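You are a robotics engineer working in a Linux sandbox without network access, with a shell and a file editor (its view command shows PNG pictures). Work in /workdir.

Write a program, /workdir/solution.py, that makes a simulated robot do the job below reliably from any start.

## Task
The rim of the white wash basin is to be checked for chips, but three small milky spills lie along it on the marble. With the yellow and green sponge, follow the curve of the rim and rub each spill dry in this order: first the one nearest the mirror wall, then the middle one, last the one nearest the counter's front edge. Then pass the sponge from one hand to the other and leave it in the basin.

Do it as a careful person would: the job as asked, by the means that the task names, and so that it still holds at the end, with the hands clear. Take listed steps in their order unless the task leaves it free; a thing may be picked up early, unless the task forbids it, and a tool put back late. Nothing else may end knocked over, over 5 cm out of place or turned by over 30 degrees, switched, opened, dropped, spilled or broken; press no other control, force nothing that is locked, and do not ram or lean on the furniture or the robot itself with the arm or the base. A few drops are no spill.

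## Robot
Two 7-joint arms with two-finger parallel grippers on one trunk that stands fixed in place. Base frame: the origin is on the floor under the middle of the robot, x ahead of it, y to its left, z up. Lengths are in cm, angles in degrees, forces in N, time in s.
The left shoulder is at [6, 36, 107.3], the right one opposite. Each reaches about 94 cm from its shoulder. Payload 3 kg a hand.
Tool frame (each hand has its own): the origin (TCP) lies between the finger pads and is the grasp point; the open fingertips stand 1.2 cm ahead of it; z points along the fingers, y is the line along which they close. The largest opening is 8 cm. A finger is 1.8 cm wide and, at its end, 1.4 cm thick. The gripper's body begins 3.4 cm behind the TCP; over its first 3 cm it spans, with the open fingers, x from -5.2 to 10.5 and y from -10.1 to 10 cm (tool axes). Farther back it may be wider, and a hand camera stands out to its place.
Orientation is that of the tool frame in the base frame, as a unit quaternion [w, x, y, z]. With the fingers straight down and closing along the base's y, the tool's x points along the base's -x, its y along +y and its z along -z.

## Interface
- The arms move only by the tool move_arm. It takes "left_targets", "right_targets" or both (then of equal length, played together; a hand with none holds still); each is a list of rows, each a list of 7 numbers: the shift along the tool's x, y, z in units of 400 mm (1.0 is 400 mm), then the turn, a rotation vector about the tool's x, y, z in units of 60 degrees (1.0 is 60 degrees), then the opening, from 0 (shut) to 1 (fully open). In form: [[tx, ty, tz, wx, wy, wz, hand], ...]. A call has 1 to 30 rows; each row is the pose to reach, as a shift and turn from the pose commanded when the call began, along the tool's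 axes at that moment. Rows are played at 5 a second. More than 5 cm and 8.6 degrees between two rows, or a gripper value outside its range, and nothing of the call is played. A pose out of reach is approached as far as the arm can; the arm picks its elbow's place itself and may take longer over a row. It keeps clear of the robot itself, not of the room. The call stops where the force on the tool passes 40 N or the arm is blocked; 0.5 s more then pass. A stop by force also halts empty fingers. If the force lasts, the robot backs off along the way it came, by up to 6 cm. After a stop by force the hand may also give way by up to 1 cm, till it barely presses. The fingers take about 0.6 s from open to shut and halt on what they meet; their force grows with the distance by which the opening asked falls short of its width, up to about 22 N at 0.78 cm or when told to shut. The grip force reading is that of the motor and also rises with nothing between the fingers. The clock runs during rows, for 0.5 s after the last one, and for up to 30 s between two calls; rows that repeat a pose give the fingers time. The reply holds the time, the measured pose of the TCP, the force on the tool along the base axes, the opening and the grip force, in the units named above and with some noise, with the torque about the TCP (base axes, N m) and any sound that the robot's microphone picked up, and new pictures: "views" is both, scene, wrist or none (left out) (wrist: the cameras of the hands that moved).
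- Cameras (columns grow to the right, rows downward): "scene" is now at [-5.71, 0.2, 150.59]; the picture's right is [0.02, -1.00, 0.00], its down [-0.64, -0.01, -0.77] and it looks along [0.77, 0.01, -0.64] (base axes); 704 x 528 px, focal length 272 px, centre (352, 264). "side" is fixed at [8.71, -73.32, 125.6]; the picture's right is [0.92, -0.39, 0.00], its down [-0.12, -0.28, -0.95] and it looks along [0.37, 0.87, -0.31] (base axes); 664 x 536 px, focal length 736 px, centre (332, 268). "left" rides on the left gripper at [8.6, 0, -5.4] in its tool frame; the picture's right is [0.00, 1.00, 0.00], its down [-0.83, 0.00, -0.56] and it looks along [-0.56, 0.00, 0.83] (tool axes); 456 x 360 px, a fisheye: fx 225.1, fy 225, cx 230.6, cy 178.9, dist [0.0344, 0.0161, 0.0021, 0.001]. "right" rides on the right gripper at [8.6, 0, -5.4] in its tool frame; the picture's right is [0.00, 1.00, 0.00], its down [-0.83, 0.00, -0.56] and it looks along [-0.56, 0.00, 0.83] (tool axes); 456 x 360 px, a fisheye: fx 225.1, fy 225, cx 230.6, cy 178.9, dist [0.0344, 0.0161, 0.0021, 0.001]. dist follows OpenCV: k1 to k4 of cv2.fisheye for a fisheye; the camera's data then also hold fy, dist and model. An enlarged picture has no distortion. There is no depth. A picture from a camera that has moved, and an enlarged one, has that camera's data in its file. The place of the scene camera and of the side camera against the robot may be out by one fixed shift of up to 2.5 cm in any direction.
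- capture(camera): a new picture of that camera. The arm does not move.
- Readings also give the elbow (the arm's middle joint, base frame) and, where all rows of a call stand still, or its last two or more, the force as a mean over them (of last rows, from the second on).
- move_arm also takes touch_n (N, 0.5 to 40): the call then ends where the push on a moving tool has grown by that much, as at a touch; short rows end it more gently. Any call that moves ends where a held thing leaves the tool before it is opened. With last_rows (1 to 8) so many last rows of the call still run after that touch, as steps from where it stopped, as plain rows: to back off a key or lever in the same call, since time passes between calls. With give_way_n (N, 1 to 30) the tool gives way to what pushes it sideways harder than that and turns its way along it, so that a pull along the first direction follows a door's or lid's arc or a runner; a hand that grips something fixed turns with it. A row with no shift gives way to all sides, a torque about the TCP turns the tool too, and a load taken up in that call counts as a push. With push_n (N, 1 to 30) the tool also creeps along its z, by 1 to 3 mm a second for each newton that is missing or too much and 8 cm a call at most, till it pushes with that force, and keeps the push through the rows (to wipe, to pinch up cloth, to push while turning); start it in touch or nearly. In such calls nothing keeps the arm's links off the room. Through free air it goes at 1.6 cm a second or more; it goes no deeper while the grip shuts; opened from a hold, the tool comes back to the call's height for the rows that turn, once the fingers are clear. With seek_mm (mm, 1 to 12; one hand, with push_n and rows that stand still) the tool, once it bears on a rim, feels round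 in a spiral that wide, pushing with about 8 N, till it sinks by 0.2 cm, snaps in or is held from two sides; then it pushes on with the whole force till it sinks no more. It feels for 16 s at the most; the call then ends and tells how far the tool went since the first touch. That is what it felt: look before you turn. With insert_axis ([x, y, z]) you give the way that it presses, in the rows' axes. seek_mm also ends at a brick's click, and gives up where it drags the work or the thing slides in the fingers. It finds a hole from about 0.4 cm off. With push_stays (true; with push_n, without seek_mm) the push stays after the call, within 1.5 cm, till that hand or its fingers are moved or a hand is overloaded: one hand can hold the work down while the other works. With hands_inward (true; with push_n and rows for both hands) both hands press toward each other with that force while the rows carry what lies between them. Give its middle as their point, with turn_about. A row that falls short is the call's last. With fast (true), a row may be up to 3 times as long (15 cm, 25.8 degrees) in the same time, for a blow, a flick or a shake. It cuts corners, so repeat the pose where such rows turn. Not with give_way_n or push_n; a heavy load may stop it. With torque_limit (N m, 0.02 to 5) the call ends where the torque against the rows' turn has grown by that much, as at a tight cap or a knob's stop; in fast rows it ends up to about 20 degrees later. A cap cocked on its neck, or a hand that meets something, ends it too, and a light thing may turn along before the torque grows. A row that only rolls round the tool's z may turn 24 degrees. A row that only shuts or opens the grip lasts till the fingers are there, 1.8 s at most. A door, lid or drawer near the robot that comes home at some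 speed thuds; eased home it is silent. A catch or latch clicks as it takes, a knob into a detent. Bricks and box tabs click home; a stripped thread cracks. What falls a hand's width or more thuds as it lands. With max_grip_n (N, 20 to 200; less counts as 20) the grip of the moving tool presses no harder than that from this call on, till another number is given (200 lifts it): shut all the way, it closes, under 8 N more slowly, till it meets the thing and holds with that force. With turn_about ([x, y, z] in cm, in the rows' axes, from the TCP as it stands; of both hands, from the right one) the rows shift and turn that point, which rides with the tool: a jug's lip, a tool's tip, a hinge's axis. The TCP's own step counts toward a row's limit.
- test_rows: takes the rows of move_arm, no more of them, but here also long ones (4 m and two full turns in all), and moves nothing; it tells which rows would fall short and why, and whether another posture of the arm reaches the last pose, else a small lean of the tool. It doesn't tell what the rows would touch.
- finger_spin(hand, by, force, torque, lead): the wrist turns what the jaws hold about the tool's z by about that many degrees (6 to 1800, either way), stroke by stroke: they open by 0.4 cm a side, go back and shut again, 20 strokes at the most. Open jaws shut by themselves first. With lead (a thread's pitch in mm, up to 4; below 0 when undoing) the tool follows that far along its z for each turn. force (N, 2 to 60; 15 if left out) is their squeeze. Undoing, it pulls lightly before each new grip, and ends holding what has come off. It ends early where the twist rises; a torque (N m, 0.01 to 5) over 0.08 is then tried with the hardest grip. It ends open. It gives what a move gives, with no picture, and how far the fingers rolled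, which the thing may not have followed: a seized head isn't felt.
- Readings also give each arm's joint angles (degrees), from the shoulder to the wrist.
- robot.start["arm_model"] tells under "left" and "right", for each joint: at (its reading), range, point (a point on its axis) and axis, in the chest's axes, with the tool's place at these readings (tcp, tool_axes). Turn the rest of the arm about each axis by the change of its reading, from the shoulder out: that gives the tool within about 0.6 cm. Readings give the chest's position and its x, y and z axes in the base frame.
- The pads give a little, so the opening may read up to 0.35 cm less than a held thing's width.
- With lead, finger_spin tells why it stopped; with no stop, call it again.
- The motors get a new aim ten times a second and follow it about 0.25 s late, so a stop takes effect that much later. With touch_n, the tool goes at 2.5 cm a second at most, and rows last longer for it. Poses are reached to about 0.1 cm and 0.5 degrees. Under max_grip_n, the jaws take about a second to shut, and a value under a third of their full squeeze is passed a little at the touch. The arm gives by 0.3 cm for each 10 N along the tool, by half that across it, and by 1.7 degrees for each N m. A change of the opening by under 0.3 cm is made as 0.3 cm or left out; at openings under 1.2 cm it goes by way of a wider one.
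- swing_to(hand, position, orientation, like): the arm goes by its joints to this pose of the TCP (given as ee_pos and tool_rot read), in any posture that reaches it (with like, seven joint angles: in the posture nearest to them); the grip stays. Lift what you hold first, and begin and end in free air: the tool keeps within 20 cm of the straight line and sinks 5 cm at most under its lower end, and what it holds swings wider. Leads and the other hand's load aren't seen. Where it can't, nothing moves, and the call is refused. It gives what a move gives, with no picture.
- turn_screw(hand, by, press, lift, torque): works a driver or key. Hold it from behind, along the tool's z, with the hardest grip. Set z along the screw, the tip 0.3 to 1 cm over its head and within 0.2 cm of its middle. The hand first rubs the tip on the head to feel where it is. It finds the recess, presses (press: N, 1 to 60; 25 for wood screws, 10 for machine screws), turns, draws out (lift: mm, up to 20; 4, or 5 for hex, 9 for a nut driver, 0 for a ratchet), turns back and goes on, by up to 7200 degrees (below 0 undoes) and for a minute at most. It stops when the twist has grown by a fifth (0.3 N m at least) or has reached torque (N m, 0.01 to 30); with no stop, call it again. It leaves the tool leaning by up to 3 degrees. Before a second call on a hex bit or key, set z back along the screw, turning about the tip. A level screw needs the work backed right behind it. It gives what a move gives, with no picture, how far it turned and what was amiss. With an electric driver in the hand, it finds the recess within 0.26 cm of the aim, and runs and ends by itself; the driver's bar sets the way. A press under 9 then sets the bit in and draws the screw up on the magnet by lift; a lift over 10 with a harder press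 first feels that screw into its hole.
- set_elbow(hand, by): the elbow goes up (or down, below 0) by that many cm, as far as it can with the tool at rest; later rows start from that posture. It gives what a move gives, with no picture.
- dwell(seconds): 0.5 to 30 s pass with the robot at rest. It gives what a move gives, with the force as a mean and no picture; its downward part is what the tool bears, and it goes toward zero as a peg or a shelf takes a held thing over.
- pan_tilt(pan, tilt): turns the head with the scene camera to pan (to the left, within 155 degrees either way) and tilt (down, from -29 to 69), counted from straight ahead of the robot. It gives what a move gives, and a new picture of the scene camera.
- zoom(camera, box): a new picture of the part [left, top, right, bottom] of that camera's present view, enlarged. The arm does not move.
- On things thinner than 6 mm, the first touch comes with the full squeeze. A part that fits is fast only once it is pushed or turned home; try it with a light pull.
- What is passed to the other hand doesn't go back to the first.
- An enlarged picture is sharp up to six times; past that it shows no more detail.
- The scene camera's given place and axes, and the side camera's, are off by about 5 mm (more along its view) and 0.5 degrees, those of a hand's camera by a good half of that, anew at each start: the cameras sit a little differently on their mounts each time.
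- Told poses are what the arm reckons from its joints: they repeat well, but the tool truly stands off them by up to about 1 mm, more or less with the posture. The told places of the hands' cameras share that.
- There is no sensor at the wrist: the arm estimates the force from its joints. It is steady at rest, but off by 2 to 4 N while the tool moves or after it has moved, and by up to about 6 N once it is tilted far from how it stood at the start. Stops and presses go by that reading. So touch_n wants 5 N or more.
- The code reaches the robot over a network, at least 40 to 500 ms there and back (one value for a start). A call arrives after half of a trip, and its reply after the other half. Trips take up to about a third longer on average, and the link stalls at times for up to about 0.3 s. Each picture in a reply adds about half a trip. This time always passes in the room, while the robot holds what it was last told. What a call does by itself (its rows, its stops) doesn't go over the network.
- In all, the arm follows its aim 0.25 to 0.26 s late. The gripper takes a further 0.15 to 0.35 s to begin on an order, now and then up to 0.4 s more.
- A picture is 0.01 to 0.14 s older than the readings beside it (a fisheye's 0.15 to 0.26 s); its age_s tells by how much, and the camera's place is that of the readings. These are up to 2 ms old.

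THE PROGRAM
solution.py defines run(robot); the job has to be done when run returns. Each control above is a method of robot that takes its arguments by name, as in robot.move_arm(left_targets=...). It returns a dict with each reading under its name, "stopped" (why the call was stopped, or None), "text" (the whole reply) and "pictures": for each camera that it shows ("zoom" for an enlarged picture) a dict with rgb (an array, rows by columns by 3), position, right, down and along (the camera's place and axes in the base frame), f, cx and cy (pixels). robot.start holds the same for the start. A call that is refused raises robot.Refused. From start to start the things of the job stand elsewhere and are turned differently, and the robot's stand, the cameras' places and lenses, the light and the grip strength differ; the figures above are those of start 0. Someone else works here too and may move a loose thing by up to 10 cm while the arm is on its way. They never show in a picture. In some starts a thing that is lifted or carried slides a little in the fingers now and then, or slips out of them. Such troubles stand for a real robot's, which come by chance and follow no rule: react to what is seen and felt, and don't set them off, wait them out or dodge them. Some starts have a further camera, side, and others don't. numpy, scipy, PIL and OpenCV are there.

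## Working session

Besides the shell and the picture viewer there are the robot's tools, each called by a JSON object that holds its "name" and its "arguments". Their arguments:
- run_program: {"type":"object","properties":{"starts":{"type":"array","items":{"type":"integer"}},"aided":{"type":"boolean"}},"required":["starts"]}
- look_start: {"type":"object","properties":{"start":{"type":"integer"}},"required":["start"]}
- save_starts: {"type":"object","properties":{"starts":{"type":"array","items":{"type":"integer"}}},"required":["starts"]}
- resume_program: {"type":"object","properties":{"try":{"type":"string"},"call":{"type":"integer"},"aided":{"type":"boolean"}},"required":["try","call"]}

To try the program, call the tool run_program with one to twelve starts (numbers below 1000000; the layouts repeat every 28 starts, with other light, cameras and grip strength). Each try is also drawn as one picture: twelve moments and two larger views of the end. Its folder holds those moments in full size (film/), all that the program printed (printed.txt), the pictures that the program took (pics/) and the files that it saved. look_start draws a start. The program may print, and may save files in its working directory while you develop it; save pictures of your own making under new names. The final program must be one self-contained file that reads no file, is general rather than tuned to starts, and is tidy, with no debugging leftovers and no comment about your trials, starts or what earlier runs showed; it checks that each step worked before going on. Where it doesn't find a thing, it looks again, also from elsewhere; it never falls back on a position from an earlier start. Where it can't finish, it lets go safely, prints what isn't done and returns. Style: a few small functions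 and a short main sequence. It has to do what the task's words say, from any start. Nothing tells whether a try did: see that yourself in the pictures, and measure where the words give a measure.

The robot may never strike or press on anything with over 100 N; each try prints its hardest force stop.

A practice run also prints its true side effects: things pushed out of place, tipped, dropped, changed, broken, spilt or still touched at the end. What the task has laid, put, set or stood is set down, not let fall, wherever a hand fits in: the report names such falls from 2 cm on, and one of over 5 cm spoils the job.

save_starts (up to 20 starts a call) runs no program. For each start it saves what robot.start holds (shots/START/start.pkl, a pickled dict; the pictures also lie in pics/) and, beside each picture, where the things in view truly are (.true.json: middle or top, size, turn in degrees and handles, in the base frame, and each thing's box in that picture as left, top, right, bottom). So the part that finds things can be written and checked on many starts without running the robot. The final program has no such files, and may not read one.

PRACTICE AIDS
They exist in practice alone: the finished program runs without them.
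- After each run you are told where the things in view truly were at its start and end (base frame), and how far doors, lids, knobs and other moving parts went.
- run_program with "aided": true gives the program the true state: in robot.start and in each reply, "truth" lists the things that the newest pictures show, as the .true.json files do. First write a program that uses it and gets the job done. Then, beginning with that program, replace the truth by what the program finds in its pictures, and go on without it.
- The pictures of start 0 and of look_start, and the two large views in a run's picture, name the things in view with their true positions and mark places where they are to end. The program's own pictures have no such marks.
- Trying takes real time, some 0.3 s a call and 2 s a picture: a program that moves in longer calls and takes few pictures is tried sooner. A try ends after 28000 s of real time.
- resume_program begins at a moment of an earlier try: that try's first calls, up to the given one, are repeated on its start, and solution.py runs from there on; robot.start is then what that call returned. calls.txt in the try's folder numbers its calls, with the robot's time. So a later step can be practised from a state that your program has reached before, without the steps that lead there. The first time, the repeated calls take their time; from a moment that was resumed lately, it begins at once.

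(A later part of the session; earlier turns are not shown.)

{"name": "run_program", "arguments": {"starts": [1013,1024,1025,1026,1027,1028,1030,1034,1035], "aided": true}}

```text
start 1013: the program ran to its end; ended at 147 s after 97 calls; force stops 0; side effects: none; picture: runs/014_start1013/film.png
truly, at the start (base frame, cm): sponge middle [27.5, 53.5, 91.1]; wash basin top [62.2, 24.8, 73.8], turned -135.0 degrees; hair gel tube middle [38.7, 76.1, 101.5], turned -90.0 degrees; herb tonic bottle middle [43.9, 77.3, 97.9], turned -65.0 degrees; ribbed rinse cup middle [62.4, 64.1, 95.8], turned -135.0 degrees; hair wax tin middle [57.2, 70.7, 92.3], turned -75.0 degrees; body foam can middle [39.8, 82.3, 100.3], turned -65.0 degrees; deodorant stick middle [33.3, 81.8, 98.5], turned -65.0 degrees; lace pattern basket middle [35.9, 84.3, 95.9], turned -142.0 degrees; basin hot tap middle [73.7, 47.2, 95.9], turned to 0.0 degrees (shut 0.0, open 180.0); mouthwash bottle middle [34.7, 87.8, 100.1], turned -55.0 degrees; dental floss card middle [29.0, 86.8, 96.8], turned -50.0 degrees
truly, at the end (base frame, cm): sponge middle [56.9, 28.1, 75.4]; wash basin top [62.2, 24.8, 73.8], turned -135.0 degrees; hair gel tube middle [38.7, 76.1, 101.5], turned -90.0 degrees; deodorant stick middle [33.3, 81.8, 98.5], turned -65.0 degrees; body foam can middle [39.8, 82.3, 100.3], turned -65.0 degrees; herb tonic bottle middle [43.9, 77.3, 97.9], turned -65.0 degrees; mouthwash bottle middle [34.7, 87.8, 100.1], turned -55.0 degrees; dental floss card middle [29.0, 86.8, 96.8], turned -50.0 degrees; lace pattern basket middle [35.9, 84.3, 95.9], turned -142.0 degrees; door lever middle [-15.5, 61.6, 110.0], turned to -0.0 degrees (shut 0.0, open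 35.0); deodorant can middle [31.1, 93.6, 97.1], turned -55.0 degrees; basin plug middle [62.2, 24.8, 74.8], slid to 0.8 (shut 0.0, open 0.8)
truly, parts that move: basin hot tap turns from 0 (shut) to 180 (open) degrees: 0 at the start, 0 to 0 on the way, 0 at the end; basin plug rod slides from 0 (shut) to 20 (open) mm: -0 at the start, -0 to -0 on the way, -0 at the end; basin plug slides from 0 (shut) to 8 (open) mm: 8 at the start, 8 to 8 on the way, 8 at the end; basin cold tap turns from 0 (shut) to 180 (open) degrees: 0 at the start, 0 to 0 on the way, 0 at the end; door lever turns from 0 (shut) to 35 (open) degrees: -0 at the start, -0 to -0 on the way, -0 at the end

start 1024: the program ran to its end; ended at 159 s after 94 calls; force stops 0; side effects: none; picture: runs/014_start1024/film.png
truly, at the start (base frame, cm): sponge middle [55.0, 20.9, 91.1]; wash basin top [56.5, -21.5, 73.8], turned 180.0 degrees; basin hot tap middle [80.5, -13.8, 95.9], turned to 0.0 degrees (shut 0.0, open 180.0); basin plug rod middle [80.4, -24.3, 95.8], slid to -0.0 (shut 0.0, open 2.0); hair gel tube middle [76.2, 31.4, 101.5], turned -135.0 degrees; basin cold tap middle [79.7, -34.2, 95.9], turned to 0.0 degrees (shut 0.0, open 180.0); herb tonic bottle middle [80.7, 28.5, 97.9], turned -110.0 degrees; deodorant stick middle [76.4, 39.3, 98.5], turned -110.0 degrees; body foam can middle [81.3, 35.0, 100.3], turned -110.0 degrees; basin plug middle [56.5, -21.5, 74.8], slid to 0.8 (shut 0.0, open 0.8); green basin cloth middle [85.8, -21.7, 90.5], its own corners [[86.1, -14.8, 89.6], [85.9, -28.1, 89.6], [83.0, -28.9, 91.2], [82.3, -15.6, 91.0]], 34% lying open; soap pump middle [82.5, -45.3, 110.3], slid to -0.0 (shut 0.0, open 1.3); ribbed rinse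 cup middle [84.4, 6.2, 95.8], turned 180.0 degrees; lace pattern basket middle [80.0, 39.2, 95.9], turned 173.0 degrees; mouthwash bottle middle [81.6, 42.5, 100.1], turned -100.0 degrees; dental floss card middle [77.0, 45.8, 96.8], turned -95.0 degrees
truly, at the end (base frame, cm): sponge middle [55.4, -15.5, 75.4]; wash basin top [56.5, -21.5, 73.8], turned 180.0 degrees; hair gel tube middle [76.2, 31.4, 101.5], turned -135.0 degrees; deodorant stick middle [76.4, 39.3, 98.5], turned -110.0 degrees; body foam can middle [81.3, 35.0, 100.3], turned -110.0 degrees; herb tonic bottle middle [80.7, 28.5, 97.9], turned -110.0 degrees; mouthwash bottle middle [81.6, 42.5, 100.1], turned -100.0 degrees; dental floss card middle [77.0, 45.8, 96.8], turned -95.0 degrees; lace pattern basket middle [80.0, 39.2, 95.9], turned 173.0 degrees; door lever middle [27.6, 59.5, 110.0], turned to -0.0 degrees (shut 0.0, open 35.0); deodorant can middle [83.3, 49.1, 97.1], turned -100.0 degrees; basin plug middle [56.5, -21.5, 74.8], slid to 0.8 (shut 0.0, open 0.8)
truly, parts that move: basin hot tap turns from 0 (shut) to 180 (open) degrees: 0 at the start, 0 to 0 on the way, 0 at the end; basin plug rod slides from 0 (shut) to 20 (open) mm: -0 at the start, -0 to -0 on the way, -0 at the end; basin cold tap turns from 0 (shut) to 180 (open) degrees: 0 at the start, 0 to 0 on the way, 0 at the end; basin plug slides from 0 (shut) to 8 (open) mm: 8 at the start, 8 to 8 on the way, 8 at the end; soap pump slides from 0 (shut) to 13 (open) mm: -0 at the start, -0 to -0 on the way, -0 at the end; door lever turns from 0 (shut) to 35 (open) degrees: -0 at the start, -0 to -0 on the way, -0 at the end

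start 1025: the program ran to its end; ended at 144 s after 94 calls; force stops 0; side effects: none; picture: runs/014_start1025/film.png
truly, at the start (base frame, cm): sponge middle [47.2, 22.2, 91.1]; wash basin top [51.5, -21.5, 73.8], turned 180.0 degrees; hair gel tube middle [71.2, 31.4, 101.5], turned -135.0 degrees; deodorant stick middle [71.4, 39.3, 98.5], turned -110.0 degrees; body foam can middle [76.3, 35.0, 100.3], turned -110.0 degrees; herb tonic bottle middle [75.7, 28.5, 97.9], turned -110.0 degrees; mouthwash bottle middle [76.6, 42.5, 100.1], turned -100.0 degrees; lace pattern basket middle [75.0, 39.2, 95.9], turned 173.0 degrees; dental floss card middle [72.0, 45.8, 96.8], turned -95.0 degrees; deodorant can middle [78.3, 49.1, 97.1], turned -100.0 degrees; basin hot tap middle [75.5, -13.8, 95.9], turned to 0.0 degrees (shut 0.0, open 180.0); basin plug rod middle [75.4, -24.3, 95.8], slid to -0.0 (shut 0.0, open 2.0); hair wax tin middle [80.4, 14.5, 92.3], turned -120.0 degrees; basin cold tap middle [74.7, -34.2, 95.9], turned to 0.0 degrees (shut 0.0, open 180.0); ribbed rinse cup middle [79.4, 6.2, 95.8], turned 180.0 degrees; basin plug middle [51.5, -21.5, 74.8], slid to 0.8 (shut 0.0, open 0.8)
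truly, at the end (base frame, cm): sponge middle [50.4, -15.2, 75.4]; wash basin top [51.5, -21.5, 73.8], turned 180.0 degrees; hair gel tube middle [71.2, 31.4, 101.5], turned -135.0 degrees; deodorant stick middle [71.4, 39.3, 98.5], turned -110.0 degrees; body foam can middle [76.3, 35.0, 100.3], turned -110.0 degrees; herb tonic bottle middle [75.7, 28.5, 97.9], turned -110.0 degrees; mouthwash bottle middle [76.6, 42.5, 100.1], turned -100.0 degrees; dental floss card middle [72.0, 45.8, 96.8], turned -95.0 degrees; lace pattern basket middle [75.0, 39.2, 95.9], turned 173.0 degrees; door lever middle [22.6, 59.5, 110.0], turned to -0.0 degrees (shut 0.0, open 35.0); deodorant can middle [78.3, 49.1, 97.1], turned -100.0 degrees; basin plug middle [51.5, -21.5, 74.8], slid to 0.8 (shut 0.0, open 0.8)
truly, parts that move: basin hot tap turns from 0 (shut) to 180 (open) degrees: 0 at the start, 0 to 0 on the way, 0 at the end; basin plug rod slides from 0 (shut) to 20 (open) mm: -0 at the start, -0 to -0 on the way, -0 at the end; basin cold tap turns from 0 (shut) to 180 (open) degrees: 0 at the start, 0 to 0 on the way, 0 at the end; basin plug slides from 0 (shut) to 8 (open) mm: 8 at the start, 8 to 8 on the way, 8 at the end; door lever turns from 0 (shut) to 35 (open) degrees: -0 at the start, -0 to -0 on the way, -0 at the end; soap pump slides from 0 (shut) to 13 (open) mm: -0 at the start, -0 to -0 on the way, -0 at the end

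start 1026: the program ran to its end; ended at 144 s after 93 calls; force stops 0; side effects: none; picture: runs/014_start1026/film.png
truly, at the start (base frame, cm): sponge middle [51.0, 22.8, 91.1]; wash basin top [56.5, -26.5, 73.8], turned 180.0 degrees; hair gel tube middle [76.2, 26.4, 101.5], turned -135.0 degrees; herb tonic bottle middle [80.7, 23.5, 97.9], turned -110.0 degrees; deodorant stick middle [76.4, 34.3, 98.5], turned -110.0 degrees; body foam can middle [81.3, 30.0, 100.3], turned -110.0 degrees; basin hot tap middle [80.5, -18.8, 95.9], turned to 0.0 degrees (shut 0.0, open 180.0); lace pattern basket middle [80.0, 34.2, 95.9], turned 173.0 degrees; basin plug rod middle [80.4, -29.3, 95.8], slid to -0.0 (shut 0.0, open 2.0); mouthwash bottle middle [81.6, 37.5, 100.1], turned -100.0 degrees; dental floss card middle [77.0, 40.8, 96.8], turned -95.0 degrees; basin cold tap middle [79.7, -39.2, 95.9], turned to 0.0 degrees (shut 0.0, open 180.0); hair wax tin middle [85.4, 9.5, 92.3], turned -120.0 degrees; ribbed rinse cup middle [84.4, 1.2, 95.8], turned 180.0 degrees; deodorant can middle [83.3, 44.1, 97.1], turned -100.0 degrees; green basin cloth middle [85.8, -26.7, 90.5], its own corners [[86.1, -19.8, 89.6], [85.9, -33.1, 89.6], [83.0, -33.9, 91.2], [82.3, -20.6, 91.0]], 34% lying open
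truly, at the end (base frame, cm): sponge middle [55.4, -20.5, 75.4]; wash basin top [56.5, -26.5, 73.8], turned 180.0 degrees; hair gel tube middle [76.2, 26.4, 101.5], turned -135.0 degrees; deodorant stick middle [76.4, 34.3, 98.5], turned -110.0 degrees; body foam can middle [81.3, 30.0, 100.3], turned -110.0 degrees; herb tonic bottle middle [80.7, 23.5, 97.9], turned -110.0 degrees; mouthwash bottle middle [81.6, 37.5, 100.1], turned -100.0 degrees; dental floss card middle [77.0, 40.8, 96.8], turned -95.0 degrees; lace pattern basket middle [80.0, 34.2, 95.9], turned 173.0 degrees; door lever middle [27.6, 54.5, 110.0], turned to -0.0 degrees (shut 0.0, open 35.0); deodorant can middle [83.3, 44.1, 97.1], turned -100.0 degrees; basin plug middle [56.5, -26.5, 74.8], slid to 0.8 (shut 0.0, open 0.8)
truly, parts that move: basin hot tap turns from 0 (shut) to 180 (open) degrees: 0 at the start, 0 to 0 on the way, 0 at the end; basin plug rod slides from 0 (shut) to 20 (open) mm: -0 at the start, -0 to -0 on the way, -0 at the end; basin cold tap turns from 0 (shut) to 180 (open) degrees: 0 at the start, 0 to 0 on the way, 0 at the end; door lever turns from 0 (shut) to 35 (open) degrees: -0 at the start, -0 to -0 on the way, -0 at the end; basin plug slides from 0 (shut) to 8 (open) mm: 8 at the start, 8 to 8 on the way, 8 at the end

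start 1027: the program ran to its end; ended at 186 s after 96 calls; force stops 0; side effects: none; picture: runs/014_start1027/film.png
truly, at the start (base frame, cm): sponge middle [52.5, 22.8, 91.1]; wash basin top [56.5, -21.5, 73.8], turned -180.0 degrees; hair gel tube middle [76.2, 31.4, 101.5], turned -135.0 degrees; herb tonic bottle middle [80.7, 28.5, 97.9], turned -110.0 degrees; deodorant stick middle [76.4, 39.3, 98.5], turned -110.0 degrees; body foam can middle [81.3, 35.0, 100.3], turned -110.0 degrees; lace pattern basket middle [80.0, 39.2, 95.9], turned 173.0 degrees; mouthwash bottle middle [81.6, 42.5, 100.1], turned -100.0 degrees; dental floss card middle [76.9, 45.8, 96.8], turned -95.0 degrees; hair wax tin middle [85.4, 14.5, 92.3], turned -120.0 degrees; ribbed rinse cup middle [84.4, 6.2, 95.8], turned -180.0 degrees; basin hot tap middle [80.5, -13.8, 95.9], turned to 0.0 degrees (shut 0.0, open 180.0); lamp lead middle [84.2, 40.0, 138.1]; basin plug rod middle [80.4, -24.3, 95.8], slid to -0.0 (shut 0.0, open 2.0); deodorant can middle [83.2, 49.2, 97.1], turned -100.0 degrees; basin plug middle [56.5, -21.5, 74.8], slid to 0.8 (shut 0.0, open 0.8)
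truly, at the end (base frame, cm): sponge middle [55.6, -15.1, 75.4]; wash basin top [56.5, -21.5, 73.8], turned -180.0 degrees; hair gel tube middle [76.2, 31.4, 101.5], turned -135.0 degrees; deodorant stick middle [76.4, 39.3, 98.5], turned -110.0 degrees; body foam can middle [81.3, 35.0, 100.3], turned -110.0 degrees; herb tonic bottle middle [80.7, 28.5, 97.9], turned -110.0 degrees; mouthwash bottle middle [81.6, 42.5, 100.1], turned -100.0 degrees; dental floss card middle [76.9, 45.8, 96.8], turned -95.0 degrees; lace pattern basket middle [80.0, 39.2, 95.9], turned 173.0 degrees; door lever middle [27.6, 59.5, 110.0], turned to -0.0 degrees (shut 0.0, open 35.0); deodorant can middle [83.2, 49.2, 97.1], turned -100.0 degrees; basin plug middle [56.5, -21.5, 74.8], slid to 0.8 (shut 0.0, open 0.8)
truly, parts that move: basin hot tap turns from 0 (shut) to 180 (open) degrees: 0 at the start, 0 to 0 on the way, 0 at the end; basin plug rod slides from 0 (shut) to 20 (open) mm: -0 at the start, -0 to -0 on the way, -0 at the end; basin plug slides from 0 (shut) to 8 (open) mm: 8 at the start, 8 to 8 on the way, 8 at the end; door lever turns from 0 (shut) to 35 (open) degrees: -0 at the start, -0 to -0 on the way, -0 at the end; soap pump slides from 0 (shut) to 13 (open) mm: -0 at the start, -0 to -0 on the way, -0 at the end; basin cold tap turns from 0 (shut) to 180 (open) degrees: 0 at the start, 0 to 0 on the way, 0 at the end

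start 1028: the program ran to its end; ended at 161 s after 94 calls; force stops 0; side effects: none; picture: runs/014_start1028/film.png
truly, at the start (base frame, cm): sponge middle [58.1, 13.1, 91.1]; wash basin top [61.5, -26.5, 73.8], turned 180.0 degrees; hair gel tube middle [81.2, 26.4, 101.5], turned -135.0 degrees; deodorant stick middle [81.4, 34.3, 98.5], turned -110.0 degrees; door lever middle [32.6, 54.5, 110.0], turned to -0.0 degrees (shut 0.0, open 35.0); herb tonic bottle middle [85.7, 23.5, 97.9], turned -110.0 degrees; body foam can middle [86.3, 30.0, 100.3], turned -110.0 degrees; basin plug rod middle [85.4, -29.3, 95.8], slid to -0.0 (shut 0.0, open 2.0); basin hot tap middle [85.5, -18.8, 95.9], turned to 0.0 degrees (shut 0.0, open 180.0); lace pattern basket middle [85.0, 34.2, 95.9], turned 173.0 degrees; dental floss card middle [82.0, 40.8, 96.8], turned -95.0 degrees; basin cold tap middle [84.7, -39.2, 95.9], turned to 0.0 degrees (shut 0.0, open 180.0); mouthwash bottle middle [86.6, 37.5, 100.1], turned -100.0 degrees; soap pump middle [87.5, -50.3, 110.3], slid to -0.0 (shut 0.0, open 1.3)
truly, at the end (base frame, cm): sponge middle [60.1, -20.2, 75.4]; wash basin top [61.5, -26.5, 73.8], turned 180.0 degrees; hair gel tube middle [81.2, 26.4, 101.5], turned -135.0 degrees; deodorant stick middle [81.4, 34.3, 98.5], turned -110.0 degrees; body foam can middle [86.3, 30.0, 100.3], turned -110.0 degrees; herb tonic bottle middle [85.7, 23.5, 97.9], turned -110.0 degrees; mouthwash bottle middle [86.6, 37.5, 100.1], turned -100.0 degrees; dental floss card middle [82.0, 40.8, 96.8], turned -95.0 degrees; lace pattern basket middle [85.0, 34.2, 95.9], turned 173.0 degrees; door lever middle [32.6, 54.5, 110.0], turned to -0.0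 degrees (shut 0.0, open 35.0); deodorant can middle [88.3, 44.1, 97.1], turned -100.0 degrees; lamp lead middle [88.8, 31.9, 154.4]; basin plug middle [61.5, -26.5, 74.8], slid to 0.8 (shut 0.0, open 0.8)
truly, parts that move: door lever turns from 0 (shut) to 35 (open) degrees: -0 at the start, -0 to -0 on the way, -0 at the end; basin plug rod slides from 0 (shut) to 20 (open) mm: -0 at the start, -0 to -0 on the way, -0 at the end; basin hot tap turns from 0 (shut) to 180 (open) degrees: 0 at the start, 0 to 0 on the way, 0 at the end; basin cold tap turns from 0 (shut) to 180 (open) degrees: 0 at the start, 0 to 0 on the way, 0 at the end; soap pump slides from 0 (shut) to 13 (open) mm: -0 at the start, -0 to -0 on the way, -0 at the end; basin plug slides from 0 (shut) to 8 (open) mm: 8 at the start, 8 to 8 on the way, 8 at the end

start 1030: the program ran to its end; ended at 178 s after 94 calls; force stops 0; side effects: none; picture: runs/014_start1030/film.png
truly, at the start (base frame, cm): sponge middle [51.4, 19.0, 91.1]; wash basin top [61.5, -26.5, 73.8], turned -180.0 degrees; hair gel tube middle [81.2, 26.4, 101.5], turned -135.0 degrees; deodorant stick middle [81.4, 34.3, 98.5], turned -110.0 degrees; herb tonic bottle middle [85.7, 23.5, 97.9], turned -110.0 degrees; body foam can middle [86.3, 30.0, 100.3], turned -110.0 degrees; soap pump middle [87.5, -50.2, 110.3], slid to -0.0 (shut 0.0, open 1.3); basin plug rod middle [85.4, -29.3, 95.8], slid to -0.0 (shut 0.0, open 2.0); basin cold tap middle [84.7, -39.2, 95.9], turned to 0.0 degrees (shut 0.0, open 180.0); lace pattern basket middle [85.0, 34.2, 95.9], turned 173.0 degrees; mouthwash bottle middle [86.6, 37.5, 100.1], turned -100.0 degrees; dental floss card middle [81.9,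 40.8, 96.8], turned -95.0 degrees; lamp lead middle [89.2, 35.0, 138.1]; basin hot tap middle [85.5, -18.8, 95.9], turned to 0.0 degrees (shut 0.0, open 180.0); door lever middle [32.6, 54.5, 110.0], turned to -0.0 degrees (shut 0.0, open 35.0); ribbed rinse cup middle [89.4, 1.2, 95.8], turned -180.0 degrees
truly, at the end (base frame, cm): sponge middle [59.9, -20.6, 75.4]; wash basin top [61.5, -26.5, 73.8], turned -180.0 degrees; hair gel tube middle [81.2, 26.4, 101.5], turned -135.0 degrees; deodorant stick middle [81.4, 34.3, 98.5], turned -110.0 degrees; body foam can middle [86.3, 30.0, 100.3], turned -110.0 degrees; lamp lead middle [89.2, 35.0, 138.1]; herb tonic bottle middle [85.7, 23.5, 97.9], turned -110.0 degrees; mouthwash bottle middle [86.6, 37.5, 100.1], turned -100.0 degrees; dental floss card middle [81.9, 40.8, 96.8], turned -95.0 degrees; lace pattern basket middle [85.0, 34.2, 95.9], turned 173.0 degrees; door lever middle [32.6, 54.5, 110.0], turned to -0.0 degrees (shut 0.0, open 35.0); deodorant can middle [88.2, 44.2, 97.1], turned -100.0 degrees; lamp lead middle [88.8, 32.0, 154.4]; basin plug middle [61.5, -26.5, 74.8], slid to 0.8 (shut 0.0, open 0.8)
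truly, parts that move: soap pump slides from 0 (shut) to 13 (open) mm: -0 at the start, -0 to -0 on the way, -0 at the end; basin plug rod slides from 0 (shut) to 20 (open) mm: -0 at the start, -0 to -0 on the way, -0 at the end; basin cold tap turns from 0 (shut) to 180 (open) degrees: 0 at the start, 0 to 0 on the way, 0 at the end; basin hot tap turns from 0 (shut) to 180 (open) degrees: 0 at the start, 0 to 0 on the way, 0 at the end; door lever turns from 0 (shut) to 35 (open) degrees: -0 at the start, -0 to -0 on the way, -0 at the end; basin plug slides from 0 (shut) to 8 (open) mm: 8 at the start, 8 to 8 on the way, 8 at the end

start 1034: the program ran to its end; ended at 185 s after 105 calls; force stops 0; side effects: none; picture: runs/014_start1034/film.png
truly, at the start (base frame, cm): sponge middle [62.8, 21.7, 91.1]; wash basin top [56.5, -26.5, 73.8], turned -180.0 degrees; hair gel tube middle [76.2, 26.4, 101.5], turned -135.0 degrees; deodorant stick middle [76.4, 34.3, 98.5], turned -110.0 degrees; body foam can middle [81.3, 30.0, 100.3], turned -110.0 degrees; herb tonic bottle middle [80.7, 23.5, 97.9], turned -110.0 degrees; basin plug rod middle [80.4, -29.3, 95.8], slid to -0.0 (shut 0.0, open 2.0); basin hot tap middle [80.5, -18.8, 95.9], turned to 0.0 degrees (shut 0.0, open 180.0); basin cold tap middle [79.7, -39.2, 95.9], turned to 0.0 degrees (shut 0.0, open 180.0); dental floss card middle [76.9, 40.8, 96.8], turned -95.0 degrees; mouthwash bottle middle [81.6, 37.5, 100.1], turned -100.0 degrees; lace pattern basket middle [80.0, 34.2, 95.9], turned 173.0 degrees; door lever middle [27.6, 54.5, 110.0], turned to -0.0 degrees (shut 0.0, open 35.0); lamp lead middle [84.2, 35.0, 138.1]; deodorant can middle [83.2, 44.2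, 97.1], turned -100.0 degrees; green basin cloth middle [85.8, -26.7, 90.5], its own corners [[86.1, -19.8, 89.6], [85.9, -33.1, 89.6], [83.0, -33.9, 91.2], [82.4, -20.5, 91.0]], 34% lying open
truly, at the end (base frame, cm): sponge middle [55.0, -20.2, 75.4]; wash basin top [56.5, -26.5, 73.8], turned -180.0 degrees; hair gel tube middle [76.2, 26.4, 101.5], turned -135.0 degrees; deodorant stick middle [76.4, 34.3, 98.5], turned -110.0 degrees; body foam can middle [81.3, 30.0, 100.3], turned -110.0 degrees; herb tonic bottle middle [80.7, 23.5, 97.9], turned -110.0 degrees; mouthwash bottle middle [81.6, 37.5, 100.1], turned -100.0 degrees; dental floss card middle [76.9, 40.8, 96.8], turned -95.0 degrees; lace pattern basket middle [80.0, 34.2, 95.9], turned 173.0 degrees; door lever middle [27.6, 54.5, 110.0], turned to -0.0 degrees (shut 0.0, open 35.0); deodorant can middle [83.2, 44.2, 97.1], turned -100.0 degrees; lamp lead middle [81.8, 33.9, 154.2]; lamp lead middle [83.8, 32.0, 154.4]
truly, parts that move: basin plug rod slides from 0 (shut) to 20 (open) mm: -0 at the start, -0 to -0 on the way, -0 at the end; basin hot tap turns from 0 (shut) to 180 (open) degrees: 0 at the start, 0 to 0 on the way, 0 at the end; basin cold tap turns from 0 (shut) to 180 (open) degrees: 0 at the start, 0 to 0 on the way, 0 at the end; door lever turns from 0 (shut) to 35 (open) degrees: -0 at the start, -0 to -0 on the way, -0 at the end; soap pump slides from 0 (shut) to 13 (open) mm: -0 at the start, -0 to -0 on the way, -0 at the end; basin plug slides from 0 (shut) to 8 (open) mm: 8 at the start, 8 to 8 on the way, 8 at the end

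start 1035: the program ran to its end; ended at 170 s after 106 calls; force stops 0; side effects: none; picture: runs/014_start1035/film.png
truly, at the start (base frame, cm): sponge middle [64.3, 12.6, 91.1]; wash basin top [56.5, -26.5, 73.8], turned -180.0 degrees; hair gel tube middle [76.2, 26.4, 101.5], turned -135.0 degrees; deodorant stick middle [76.4, 34.3, 98.5], turned -110.0 degrees; herb tonic bottle middle [80.7, 23.5, 97.9], turned -110.0 degrees; body foam can middle [81.3, 30.0, 100.3], turned -110.0 degrees; lace pattern basket middle [80.0, 34.2, 95.9], turned 173.0 degrees; mouthwash bottle middle [81.6, 37.5, 100.1], turned -100.0 degrees; dental floss card middle [76.9, 40.8, 96.8], turned -95.0 degrees; basin hot tap middle [80.5, -18.8, 95.9], turned to 0.0 degrees (shut 0.0, open 180.0); door lever middle [27.6, 54.5, 110.0], turned to -0.0 degrees (shut 0.0, open 35.0); basin plug rod middle [80.4, -29.3, 95.8], slid to -0.0 (shut 0.0, open 2.0); basin cold tap middle [79.7, -39.2, 95.9], turned to 0.0 degrees (shut 0.0, open 180.0); deodorant can middle [83.2, 44.2, 97.1], turned -100.0 degrees; hair wax tin middle [85.4, 9.5, 92.3], turned -120.0 degrees; basin plug middle [56.5, -26.5, 74.8], slid to 0.8 (shut 0.0, open 0.8)
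truly, at the end (base frame, cm): sponge middle [55.0, -20.6, 75.4]; wash basin top [56.5, -26.5, 73.8], turned -180.0 degrees; hair gel tube middle [76.2, 26.4, 101.5], turned -135.0 degrees; deodorant stick middle [76.4, 34.3, 98.5], turned -110.0 degrees; body foam can middle [81.3, 30.0, 100.3], turned -110.0 degrees; herb tonic bottle middle [80.7, 23.5, 97.9], turned -110.0 degrees; mouthwash bottle middle [81.6, 37.5, 100.1], turned -100.0 degrees; lace pattern basket middle [80.0, 34.2, 95.9], turned 173.0 degrees; dental floss card middle [76.9, 40.8, 96.8], turned -95.0 degrees; door lever middle [27.6, 54.5, 110.0], turned to -0.0 degrees (shut 0.0, open 35.0); deodorant can middle [83.2, 44.2, 97.1], turned -100.0 degrees; basin plug middle [56.5, -26.5, 74.8], slid to 0.8 (shut 0.0, open 0.8)
truly, parts that move: basin hot tap turns from 0 (shut) to 180 (open) degrees: 0 at the start, 0 to 0 on the way, 0 at the end; door lever turns from 0 (shut) to 35 (open) degrees: -0 at the start, -0 to -0 on the way, -0 at the end; basin plug rod slides from 0 (shut) to 20 (open) mm: -0 at the start, -0 to -0 on the way, -0 at the end; basin cold tap turns from 0 (shut) to 180 (open) degrees: 0 at the start, 0 to 0 on the way, 0 at the end; basin plug slides from 0 (shut) to 8 (open) mm: 8 at the start, 8 to 8 on the way, 8 at the end
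```

```bash
cd /workdir && ls && ls dev runs | head -100 && cat dev/core.py
```

```text
dev
pics
runs
shots
solution.py
start0
dev:
core.py
e1.py
e2.py
e3.py
e4.py
e5.py
fk.py
geo.py
hooks.py
lib.py
m1.png
m2.png
mont.py
rel.py
room.py
show.py
summ.py
t.py
x1.py

runs:
003_start5
004_start0
005_start0
006_start0
007_start0
008_start0
009_start0
009_start5
010_start1
010_start2
010_start3
010_start4
010_start5
010_start6
010_start7
010_start8
011_start3
012_start5
013_start10
013_start11
013_start12
013_start13
013_start14
013_start15
013_start4
013_start5
013_start6
013_start9
014_start1013
014_start1024
014_start1025
014_start1026
014_start1027
014_start1028
014_start1030
014_start1034
014_start1035
"""Rub three spills off the marble round a basin, pass the sponge over and leave it in the basin.

Lengths are in cm, angles in degrees. Once the basin is found, all places are in its frame: the origin
is its middle at counter height, x points to the mirror wall, y to the left and z up.
"""
import re
from collections import namedtuple

import cv2
import numpy as np
from scipy import ndimage
from scipy.spatial.transform import Rotation

LENGTH, WIDTH, THICKNESS, SCOURER = 9.6, 6.6, 3.2, 0.7
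OPEN, HOLD, FINGERTIP, GRIP_HEIGHT = 8.0, 3.2, 1.2, 2.4
CELL = 0.2
GRID = np.stack(np.meshgrid(*[np.arange(-80, 80, CELL)] * 2, indexing="ij"), -1).astype(np.float32)
MARBLE = np.array([1.0, 0.62, 0.4])

Sponge = namedtuple("Sponge", "centre yaw height")


class Trouble(Exception):
    pass


class Slipped(Trouble):
    pass


def turn(axis, angle):
    return Rotation.from_euler(axis, angle, degrees=True).as_matrix()


def down(yaw):
    return turn("z", yaw) @ np.diag([-1.0, 1.0, -1.0])


def heading(vector):
    return np.degrees(np.arctan2(vector[1], vector[0]))


def white_balance(rgb):
    ratios = (rgb / (rgb[..., :1] + 1.0)).reshape(-1, 3)
    marble = (np.abs(ratios - MARBLE) < 0.22).all(1)
    return MARBLE / np.median(ratios[marble], 0) if marble.any() else np.ones(3)


class Rig:
    def __init__(self, robot):
        self.robot, self.state = robot, robot.start
        self.origin, self.axes = np.zeros(3), np.eye(3)
        self.opening = {"left": OPEN, "right": OPEN}
        self.gains = {name: white_balance(p["rgb"]) for name, p in robot.start["pictures"].items()}

    def shift_frame(self, place, yaw=0):
        self.origin, self.axes = self.origin + self.axes @ place, self.axes @ turn("z", yaw)

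    def from_base(self, place, axes):
        return (np.array(place) - self.origin) @ self.axes, self.axes.T @ axes

    def pose(self, hand):
        axes = Rotation.from_quat(np.roll(self.state[hand + "_tool_rot"], -1)).as_matrix()
        return self.from_base(self.state[hand + "_ee_pos"], axes)

    def holds(self, hand):
        return self.opening[hand] == HOLD and self.state[hand + "_finger_force"] > 2

    def play(self, hand, poses, **options):
        place, axes = self.pose(hand)
        rows = [[*((p - place) @ axes / 40), *Rotation.from_matrix(axes.T @ a).as_rotvec(degrees=True) / 60,
                 self.opening[hand] / OPEN] for p, a in poses]
        self.state = self.robot.move_arm(**{hand + "_targets": np.array(rows).tolist()}, **options)

    def move(self, hand, *goals, step=3.0, **options):
        poses, held = [self.pose(hand)], self.holds(hand)
        for place, axes in goals:
            place0, axes0 = poses[-1]
            shift, spin = place - place0, Rotation.from_matrix(axes0.T @ axes).as_rotvec()
            count = int(max(np.linalg.norm(shift) / step, np.degrees(np.linalg.norm(spin)) / 6)) + 1
            poses += [(place0 + shift * s, axes0 @ Rotation.from_rotvec(spin * s).as_matrix())
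                      for s in np.arange(1, count + 1) / count]
        del poses[0]
        while poses:
            self.play(hand, poses[:30], **options)
            stop = self.state["stopped"]
            if held and not self.holds(hand):
                raise Slipped("the sponge slipped out")
            if stop and "left the tool" not in stop:
                if "touch_n" in options:
                    return True
                raise Trouble(f"the {hand} arm {stop}")
            del poses[:int(re.search(r"\d+", stop)[0]) if stop else 30]
        return False

    def rise(self, hand, height):
        place, axes = self.pose(hand)
        self.move(hand, ([*place[:2], max(height, place[2])], axes))

    def feel_down(self, hand, lowest, step=0.5):
        place, axes = self.pose(hand)
        if not self.move(hand, ([*place[:2], lowest], axes), step=step, touch_n=6):
            raise Trouble("nothing was felt under the hand")
        return self.pose(hand)[0][2]

    def grip(self, hand, opening):
        self.opening[hand] = opening
        for _ in range(4):
            self.play(hand, [self.pose(hand)] * 3)
            if not self.state["stopped"]:
                break

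    def swing(self, hand, place, axes):
        self.state = self.robot.swing_to(
            hand=hand, position=(self.origin + self.axes @ place).tolist(), like=self.robot.start[hand + "_joint angles"],
            orientation=np.roll(Rotation.from_matrix(self.axes @ axes).as_quat(), 1).tolist())
        if self.state["stopped"]:
            raise Trouble(f"the {hand} arm {self.state['stopped']}")

    def raise_elbow(self, hand):
        self.state = self.robot.set_elbow(hand=hand, by=20)

    def look(self, camera):
        self.state = self.robot.dwell(seconds=0.5)
        picture = self.robot.capture(camera=camera)["pictures"][camera]
        return View(self, picture, camera)


class View:
    def __init__(self, rig, picture, camera):
        self.rig, self.picture = rig, picture
        r, g, b = np.moveaxis(cv2.GaussianBlur(picture["rgb"] * rig.gains[camera], (0, 0), 0.7) + 1, -1, 0)
        clear = np.ones(r.shape, bool)
        if camera != "scene":
            clear[int(0.65 * len(r)):] = False
        self.marble = clear & (np.abs(g / r - MARBLE[1]) < 0.2) & (np.abs(b / r - MARBLE[2]) < 0.25) & (r > 25)
        self.white = clear & (b > 0.76 * r) & (g < 1.25 * r) & (b > 45)
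        self.green = (g > 1.3 * r) & (g > 1.15 * b) & (g > 8)
        self.yellow = (b < 0.45 * g) & (g > 0.62 * r) & (g < 1.1 * r) & (g > 25)
        self.grain = np.log(r) - cv2.GaussianBlur(np.log(r), (0, 0), 4)

    def pixels(self, points):
        p = self.picture
        place, axes = self.rig.from_base(p["position"], np.column_stack([p["right"], p["down"], p["along"]]))
        x, y, z = np.moveaxis((points - place) @ axes, -1, 0)
        scale = 1 / np.maximum(z, 1e-3)
        if p.get("model") == "fisheye":
            radius = np.hypot(x, y) + 1e-9
            angle = np.arctan2(radius, z)
            scale = angle * np.polyval([*p["dist"][::-1], 1], angle ** 2) / radius
        return np.float32([p["cx"] + p["f"] * x * scale, p["cy"] + p.get("fy", p["f"]) * y * scale])

    def plan(self, layer, height, grid=GRID):
        points = np.dstack([grid, np.full(grid.shape[:2], height)])
        return cv2.remap(np.float32(getattr(self, layer)), *self.pixels(points), cv2.INTER_LINEAR)

    def mask(self, layer, height):
        return self.plan(layer, height) > 0.5


def blobs(mask, smallest):
    labels, _ = ndimage.label(mask)
    areas = np.bincount(labels.ravel())[1:] * CELL ** 2
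    return [labels == k + 1 for k in np.argsort(-areas) if areas[k] >= smallest]


def counter_height(pairs):
    grid = GRID[::3, ::3]

    def match(height):
        score = 0
        for pair in pairs:
            both = np.minimum(*[view.plan("marble", height, grid) for view in pair]) > 0.9
            if both.sum() > 500:
                score += np.corrcoef([view.plan("grain", height, grid)[both] for view in pair])[0, 1]
        return score / len(pairs)

    rough = max(np.arange(-50, -12, 0.75), key=match)
    height = max(rough + np.arange(-0.6, 0.7, 0.15), key=match)
    return height if match(height) > 0.3 else None


def rim_distance(points, semi_axes):
    size = np.linalg.norm(points / semi_axes, axis=-1) + 1e-6
    return (1 - 1 / size) * np.linalg.norm(points, axis=-1)


def find_basin(view):
    white, marble = ndimage.binary_fill_holes(view.mask("white", -1.7)), view.mask("marble", -1.7)
    core = ndimage.distance_transform_edt(white) > 7 / CELL
    for blob in blobs(core, 50):
        body = ndimage.distance_transform_edt(~blob) < 7.2 / CELL
        edge = GRID[body & ~ndimage.binary_erosion(body) & ndimage.binary_dilation(marble, iterations=6)]
        if len(edge) * CELL < 60:
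            continue
        good = edge
        for _ in range(6):
            centre, size, yaw = cv2.fitEllipse(good)
            semi_axes = np.array(size) / 2
            miss = np.abs(rim_distance((edge - centre) @ turn("z", yaw)[:2, :2], semi_axes))
            good = edge[miss <= max(0.4, np.percentile(miss, 75))]
        if (miss < 0.6).sum() * CELL > 0.6 * np.pi * semi_axes.sum() and 10 < semi_axes[0] < 0.9 * semi_axes[1] < 30:
            outward = np.array(centre) - view.rig.from_base(np.zeros(3), np.eye(3))[0][:2]
            yaw = (yaw - heading(outward) + 90) % 180 - 90 + heading(outward)
            return np.array([*centre, 0]), yaw, semi_axes
    return None


def find_spills(views, rim):
    gap = rim_distance(GRID, rim)
    milky = np.all([view.mask("white", 0) for view in views], 0) & (gap > 1) & (gap < 14) & (GRID[..., 0] < rim[0])
    spills = [GRID[blob] for blob in blobs(ndimage.binary_opening(milky, iterations=2), 4)[:3]]
    return sorted(spills, key=lambda spill: -spill[:, 0].mean())


def find_sponge(view):
    footprint = view.mask("green", THICKNESS) & view.mask("green", THICKNESS - SCOURER)
    for blob in blobs(ndimage.binary_closing(footprint, iterations=2), 40):
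        centre, size, yaw = cv2.minAreaRect(GRID[blob])
        if size[0] < size[1]:
            size, yaw = size[::-1], yaw + 90
        print("sponge?", np.round(centre, 2), np.round(size, 2), round(yaw), blob.sum() * CELL ** 2)
        if np.abs(np.array(size) - [LENGTH, WIDTH]).max() < 1.2:
            return Sponge(np.array(centre), (yaw + 105) % 180 - 105, THICKNESS)
    return None


def survey(rig):
    pairs = []
    for hand in ("right", "left"):
        before = rig.look(hand)
        place, axes = rig.pose(hand)
        rig.move(hand, (place + [-10, 0, 5], axes))
        pairs.append((before, rig.look(hand)))
    rig.move("right", ([40, -38, rig.pose("right")[0][2]], down(0)))
    rig.shift_frame([50, 0, min(rig.pose(hand)[0][2] for hand in rig.opening)])
    height = counter_height(pairs)
    if height is None:
        raise Trouble("the counter was not found")
    rig.shift_frame([0, 0, height])
    basin = find_basin(rig.look("scene"))
    if basin is None:
        raise Trouble("the basin was not found")
    rig.shift_frame(*basin[:2])
    print("scene frame", rig.origin, heading(rig.axes[:, 0]), basin[2])
    views = []
    for place in ([-7, 18, 33], [-7, 36, 30]):
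        rig.move("left", (place, down(0)))
        views.append(rig.look("left"))
    basin = find_basin(views[0])
    if basin is None:
        raise Trouble("the basin was not found")
    rig.shift_frame(*basin[:2])
    print("AB height", counter_height2([views]) + rig.origin[2])
    print("hand frame", rig.origin, heading(rig.axes[:, 0]), basin[2])
    spills = find_spills(views, basin[2])
    print("spills", [(s.mean(0).round(1), len(s) * CELL ** 2) for s in spills])
    if len(spills) < 3:
        raise Trouble("three spills were not found")
    return basin[2], spills


def wall_reach(sponge):
    corners = np.array([[x, y, 0] for x in (-5.2, 10.5) for y in (-10.1, 10.1)])
    return sponge.centre[0] + (corners @ down(sponge.yaw)[0]).max()


def draw_forward(rig, sponge):
    axes = turn("y", -20) @ down(0)
    x, y = sponge.centre + [1.8, 0]
    rig.grip("left", 2.0)
    rig.move("left", ([x - 8, y, 26], axes), ([x - 8, y, 9], axes), ([x, y, 6.5], axes))
    height = rig.feel_down("left", 2.5, step=0.2)
    rig.move("left", ([-1, y, height], axes), step=0.8)
    rig.rise("left", 10)


def fetch(rig):
    for _ in range(6):
        rig.grip("left", OPEN)
        rig.rise("left", 28)
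        rig.move("left", ([-7, 36, 30], down(0)))
        sponge = find_sponge(rig.look("left"))
        if sponge is None:
            continue
        if wall_reach(sponge) > 13:
            draw_forward(rig, sponge)
            continue
        rig.move("left", ([*sponge.centre, 26], down(sponge.yaw)), ([*sponge.centre, 11], down(sponge.yaw)))
        near = find_sponge(rig.look("left"))
        if near is None or np.linalg.norm(near.centre - sponge.centre) > 1.5:
            continue
        axes = down((near.yaw - sponge.yaw + 90) % 180 - 90 + sponge.yaw)
        rig.move("left", ([*near.centre, 5.5], axes))
        counter = rig.feel_down("left", -0.4, step=0.2) - FINGERTIP
        if counter > 1.5:
            continue
        rig.shift_frame([0, 0, counter])
        print("counter", rig.origin)
        rig.move("left", ([*near.centre, GRIP_HEIGHT], axes))
        rig.grip("left", HOLD)
        if rig.holds("left"):
            rig.rise("left", 5)
            rig.move("left", ([-3, 36, 5], axes))
            return
    raise Trouble("the sponge could not be picked up")


def rim_path(spill, rim):
    centre = spill.mean(0)
    grown = rim + rim_distance(centre, rim)
    grown = grown * np.linalg.norm(centre / grown)
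    angle = np.arctan2(centre[1] / grown[1], centre[0] / grown[0])
    return grown, angle


def rim_pose(grown, angle, height, outward=0):
    place = (grown + outward) * [np.cos(angle), np.sin(angle)]
    yaw = heading(grown * [np.sin(angle), -np.cos(angle)])
    return np.array([*place, height]), down(np.clip(yaw, -20, 40))


def rub(rig, spill, rim):
    grown, angle = rim_path(spill, rim)
    height = rig.pose("left")[0][2]
    sweep = 2.5 / grown.mean()
    axes = rim_pose(grown, angle, height)[1]
    strokes = [(rim_pose(grown, angle + sweep * s, height, outward)[0], axes)
               for outward in (0, 1.2, -1.2, 0) for s in (-1, 1)]
    rig.move("left", *strokes, rim_pose(grown, angle, height), step=1.3, push_n=6)


def residue(rig, spill, rim):
    grown, angle = rim_path(spill, rim)
    place, axes = rim_pose(grown, angle, 11)
    rig.rise("left", 6)
    left = (np.linalg.norm(GRID - spill.mean(0), axis=-1) < 5) & (rim_distance(GRID, rim) > 1)
    for aside in (0, 4):
        rig.move("left", (place + axes @ [-6, aside, 0], axes))
        left &= rig.look("left").mask("white", 0)
        print("residue", left.sum() * CELL ** 2)
        if left.sum() * CELL ** 2 < 0.1:
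            return None
    return GRID[left]


def wipe(rig, spill, previous, rim):
    for _ in range(3):
        grown, angle = rim_path(spill, rim)
        grown0, angle0 = rim_path(previous, rim)
        rig.move("left", rim_pose(grown0, angle0, 6), rim_pose(grown0, angle0, 4))
        height = rig.feel_down("left", 1.4)
        if previous is not spill:
            rig.move("left", *[rim_pose(grown0 + (grown - grown0) * s, angle0 + (angle - angle0) * s, height)
                               for s in np.linspace(0.2, 1, 5)], step=1.5, push_n=4)
        rub(rig, spill, rim)
        if residue(rig, spill, rim) is None:
            return
        previous = spill
    raise Trouble("a spill stays wet")


def pass_over(rig):
    middle = -(rig.origin[1] - 12 * rig.axes[1, 0]) / rig.axes[1, 1]
    meet = np.array([-12, np.clip(middle + 4, 18, 27), 15.0])
    back = rig.axes.T
    giver, taker = back @ turn("x", -90) @ down(90), back @ turn("x", 90) @ down(90)
    rig.move("left", (meet + [0, 0, -2], down(20)))
    rig.raise_elbow("left")
    rig.move("left", (meet, giver))
    rig.look("left")
    grasp = meet + taker @ [-2.8, 0, -1.2]
    rig.move("right", (grasp + taker @ [0, 0, -20] + [-8, 0, 8], back @ down(80)))
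    rig.move("right", (grasp + taker @ [0, 0, -14] + [-6, 0, 3], taker), (grasp + taker @ [0, 0, -7], taker))
    rig.look("right")
    rig.look("scene")
    rig.move("right", (grasp, taker), step=1)
    rig.grip("right", HOLD)
    if not rig.holds("right"):
        raise Trouble("the right hand missed the sponge")
    rig.grip("left", OPEN)
    rig.move("left", (meet + giver @ [0, 0, -6], giver), step=1.5)
    rig.look("left")
    rig.move("left", (meet + giver @ [12, 0, -10], giver))
    rig.swing("left", [-4, 52, 32], down(0))


def put_down(rig):
    rig.move("right", ([-12, 24, 12], down(90)), ([-12, 22, 6], down(177)))
    rig.look("right")
    way = [([-8, 7, 4], down(177)), ([-4.5, 6.3, -2.5], down(177))]
    rig.move("right", *way, ([-4.5, 6.3, -8], down(177)))
    floor = rig.feel_down("right", -20)
    print("floor", floor)
    rig.grip("right", 7.4)
    rig.rise("right", floor + 4)
    rig.move("right", *way[::-1])
    rig.look("right")
    rig.move("right", ([-13, 10, 12], down(177)), ([-18, 10, 25], down(177)))
    rig.look("right")
    rig.look("scene")


def run(robot):
    rig = Rig(robot)
    try:
        rim, spills = survey(rig)
        fetch(rig)
        for previous, spill in zip([spills[0], *spills], spills):
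            wipe(rig, spill, previous, rim)
        pass_over(rig)
        put_down(rig)
    except (Trouble, robot.Refused) as trouble:
        print("Not done:", trouble)
        rig.look("scene")
        rig.look("left")
        rig.look("right")
```

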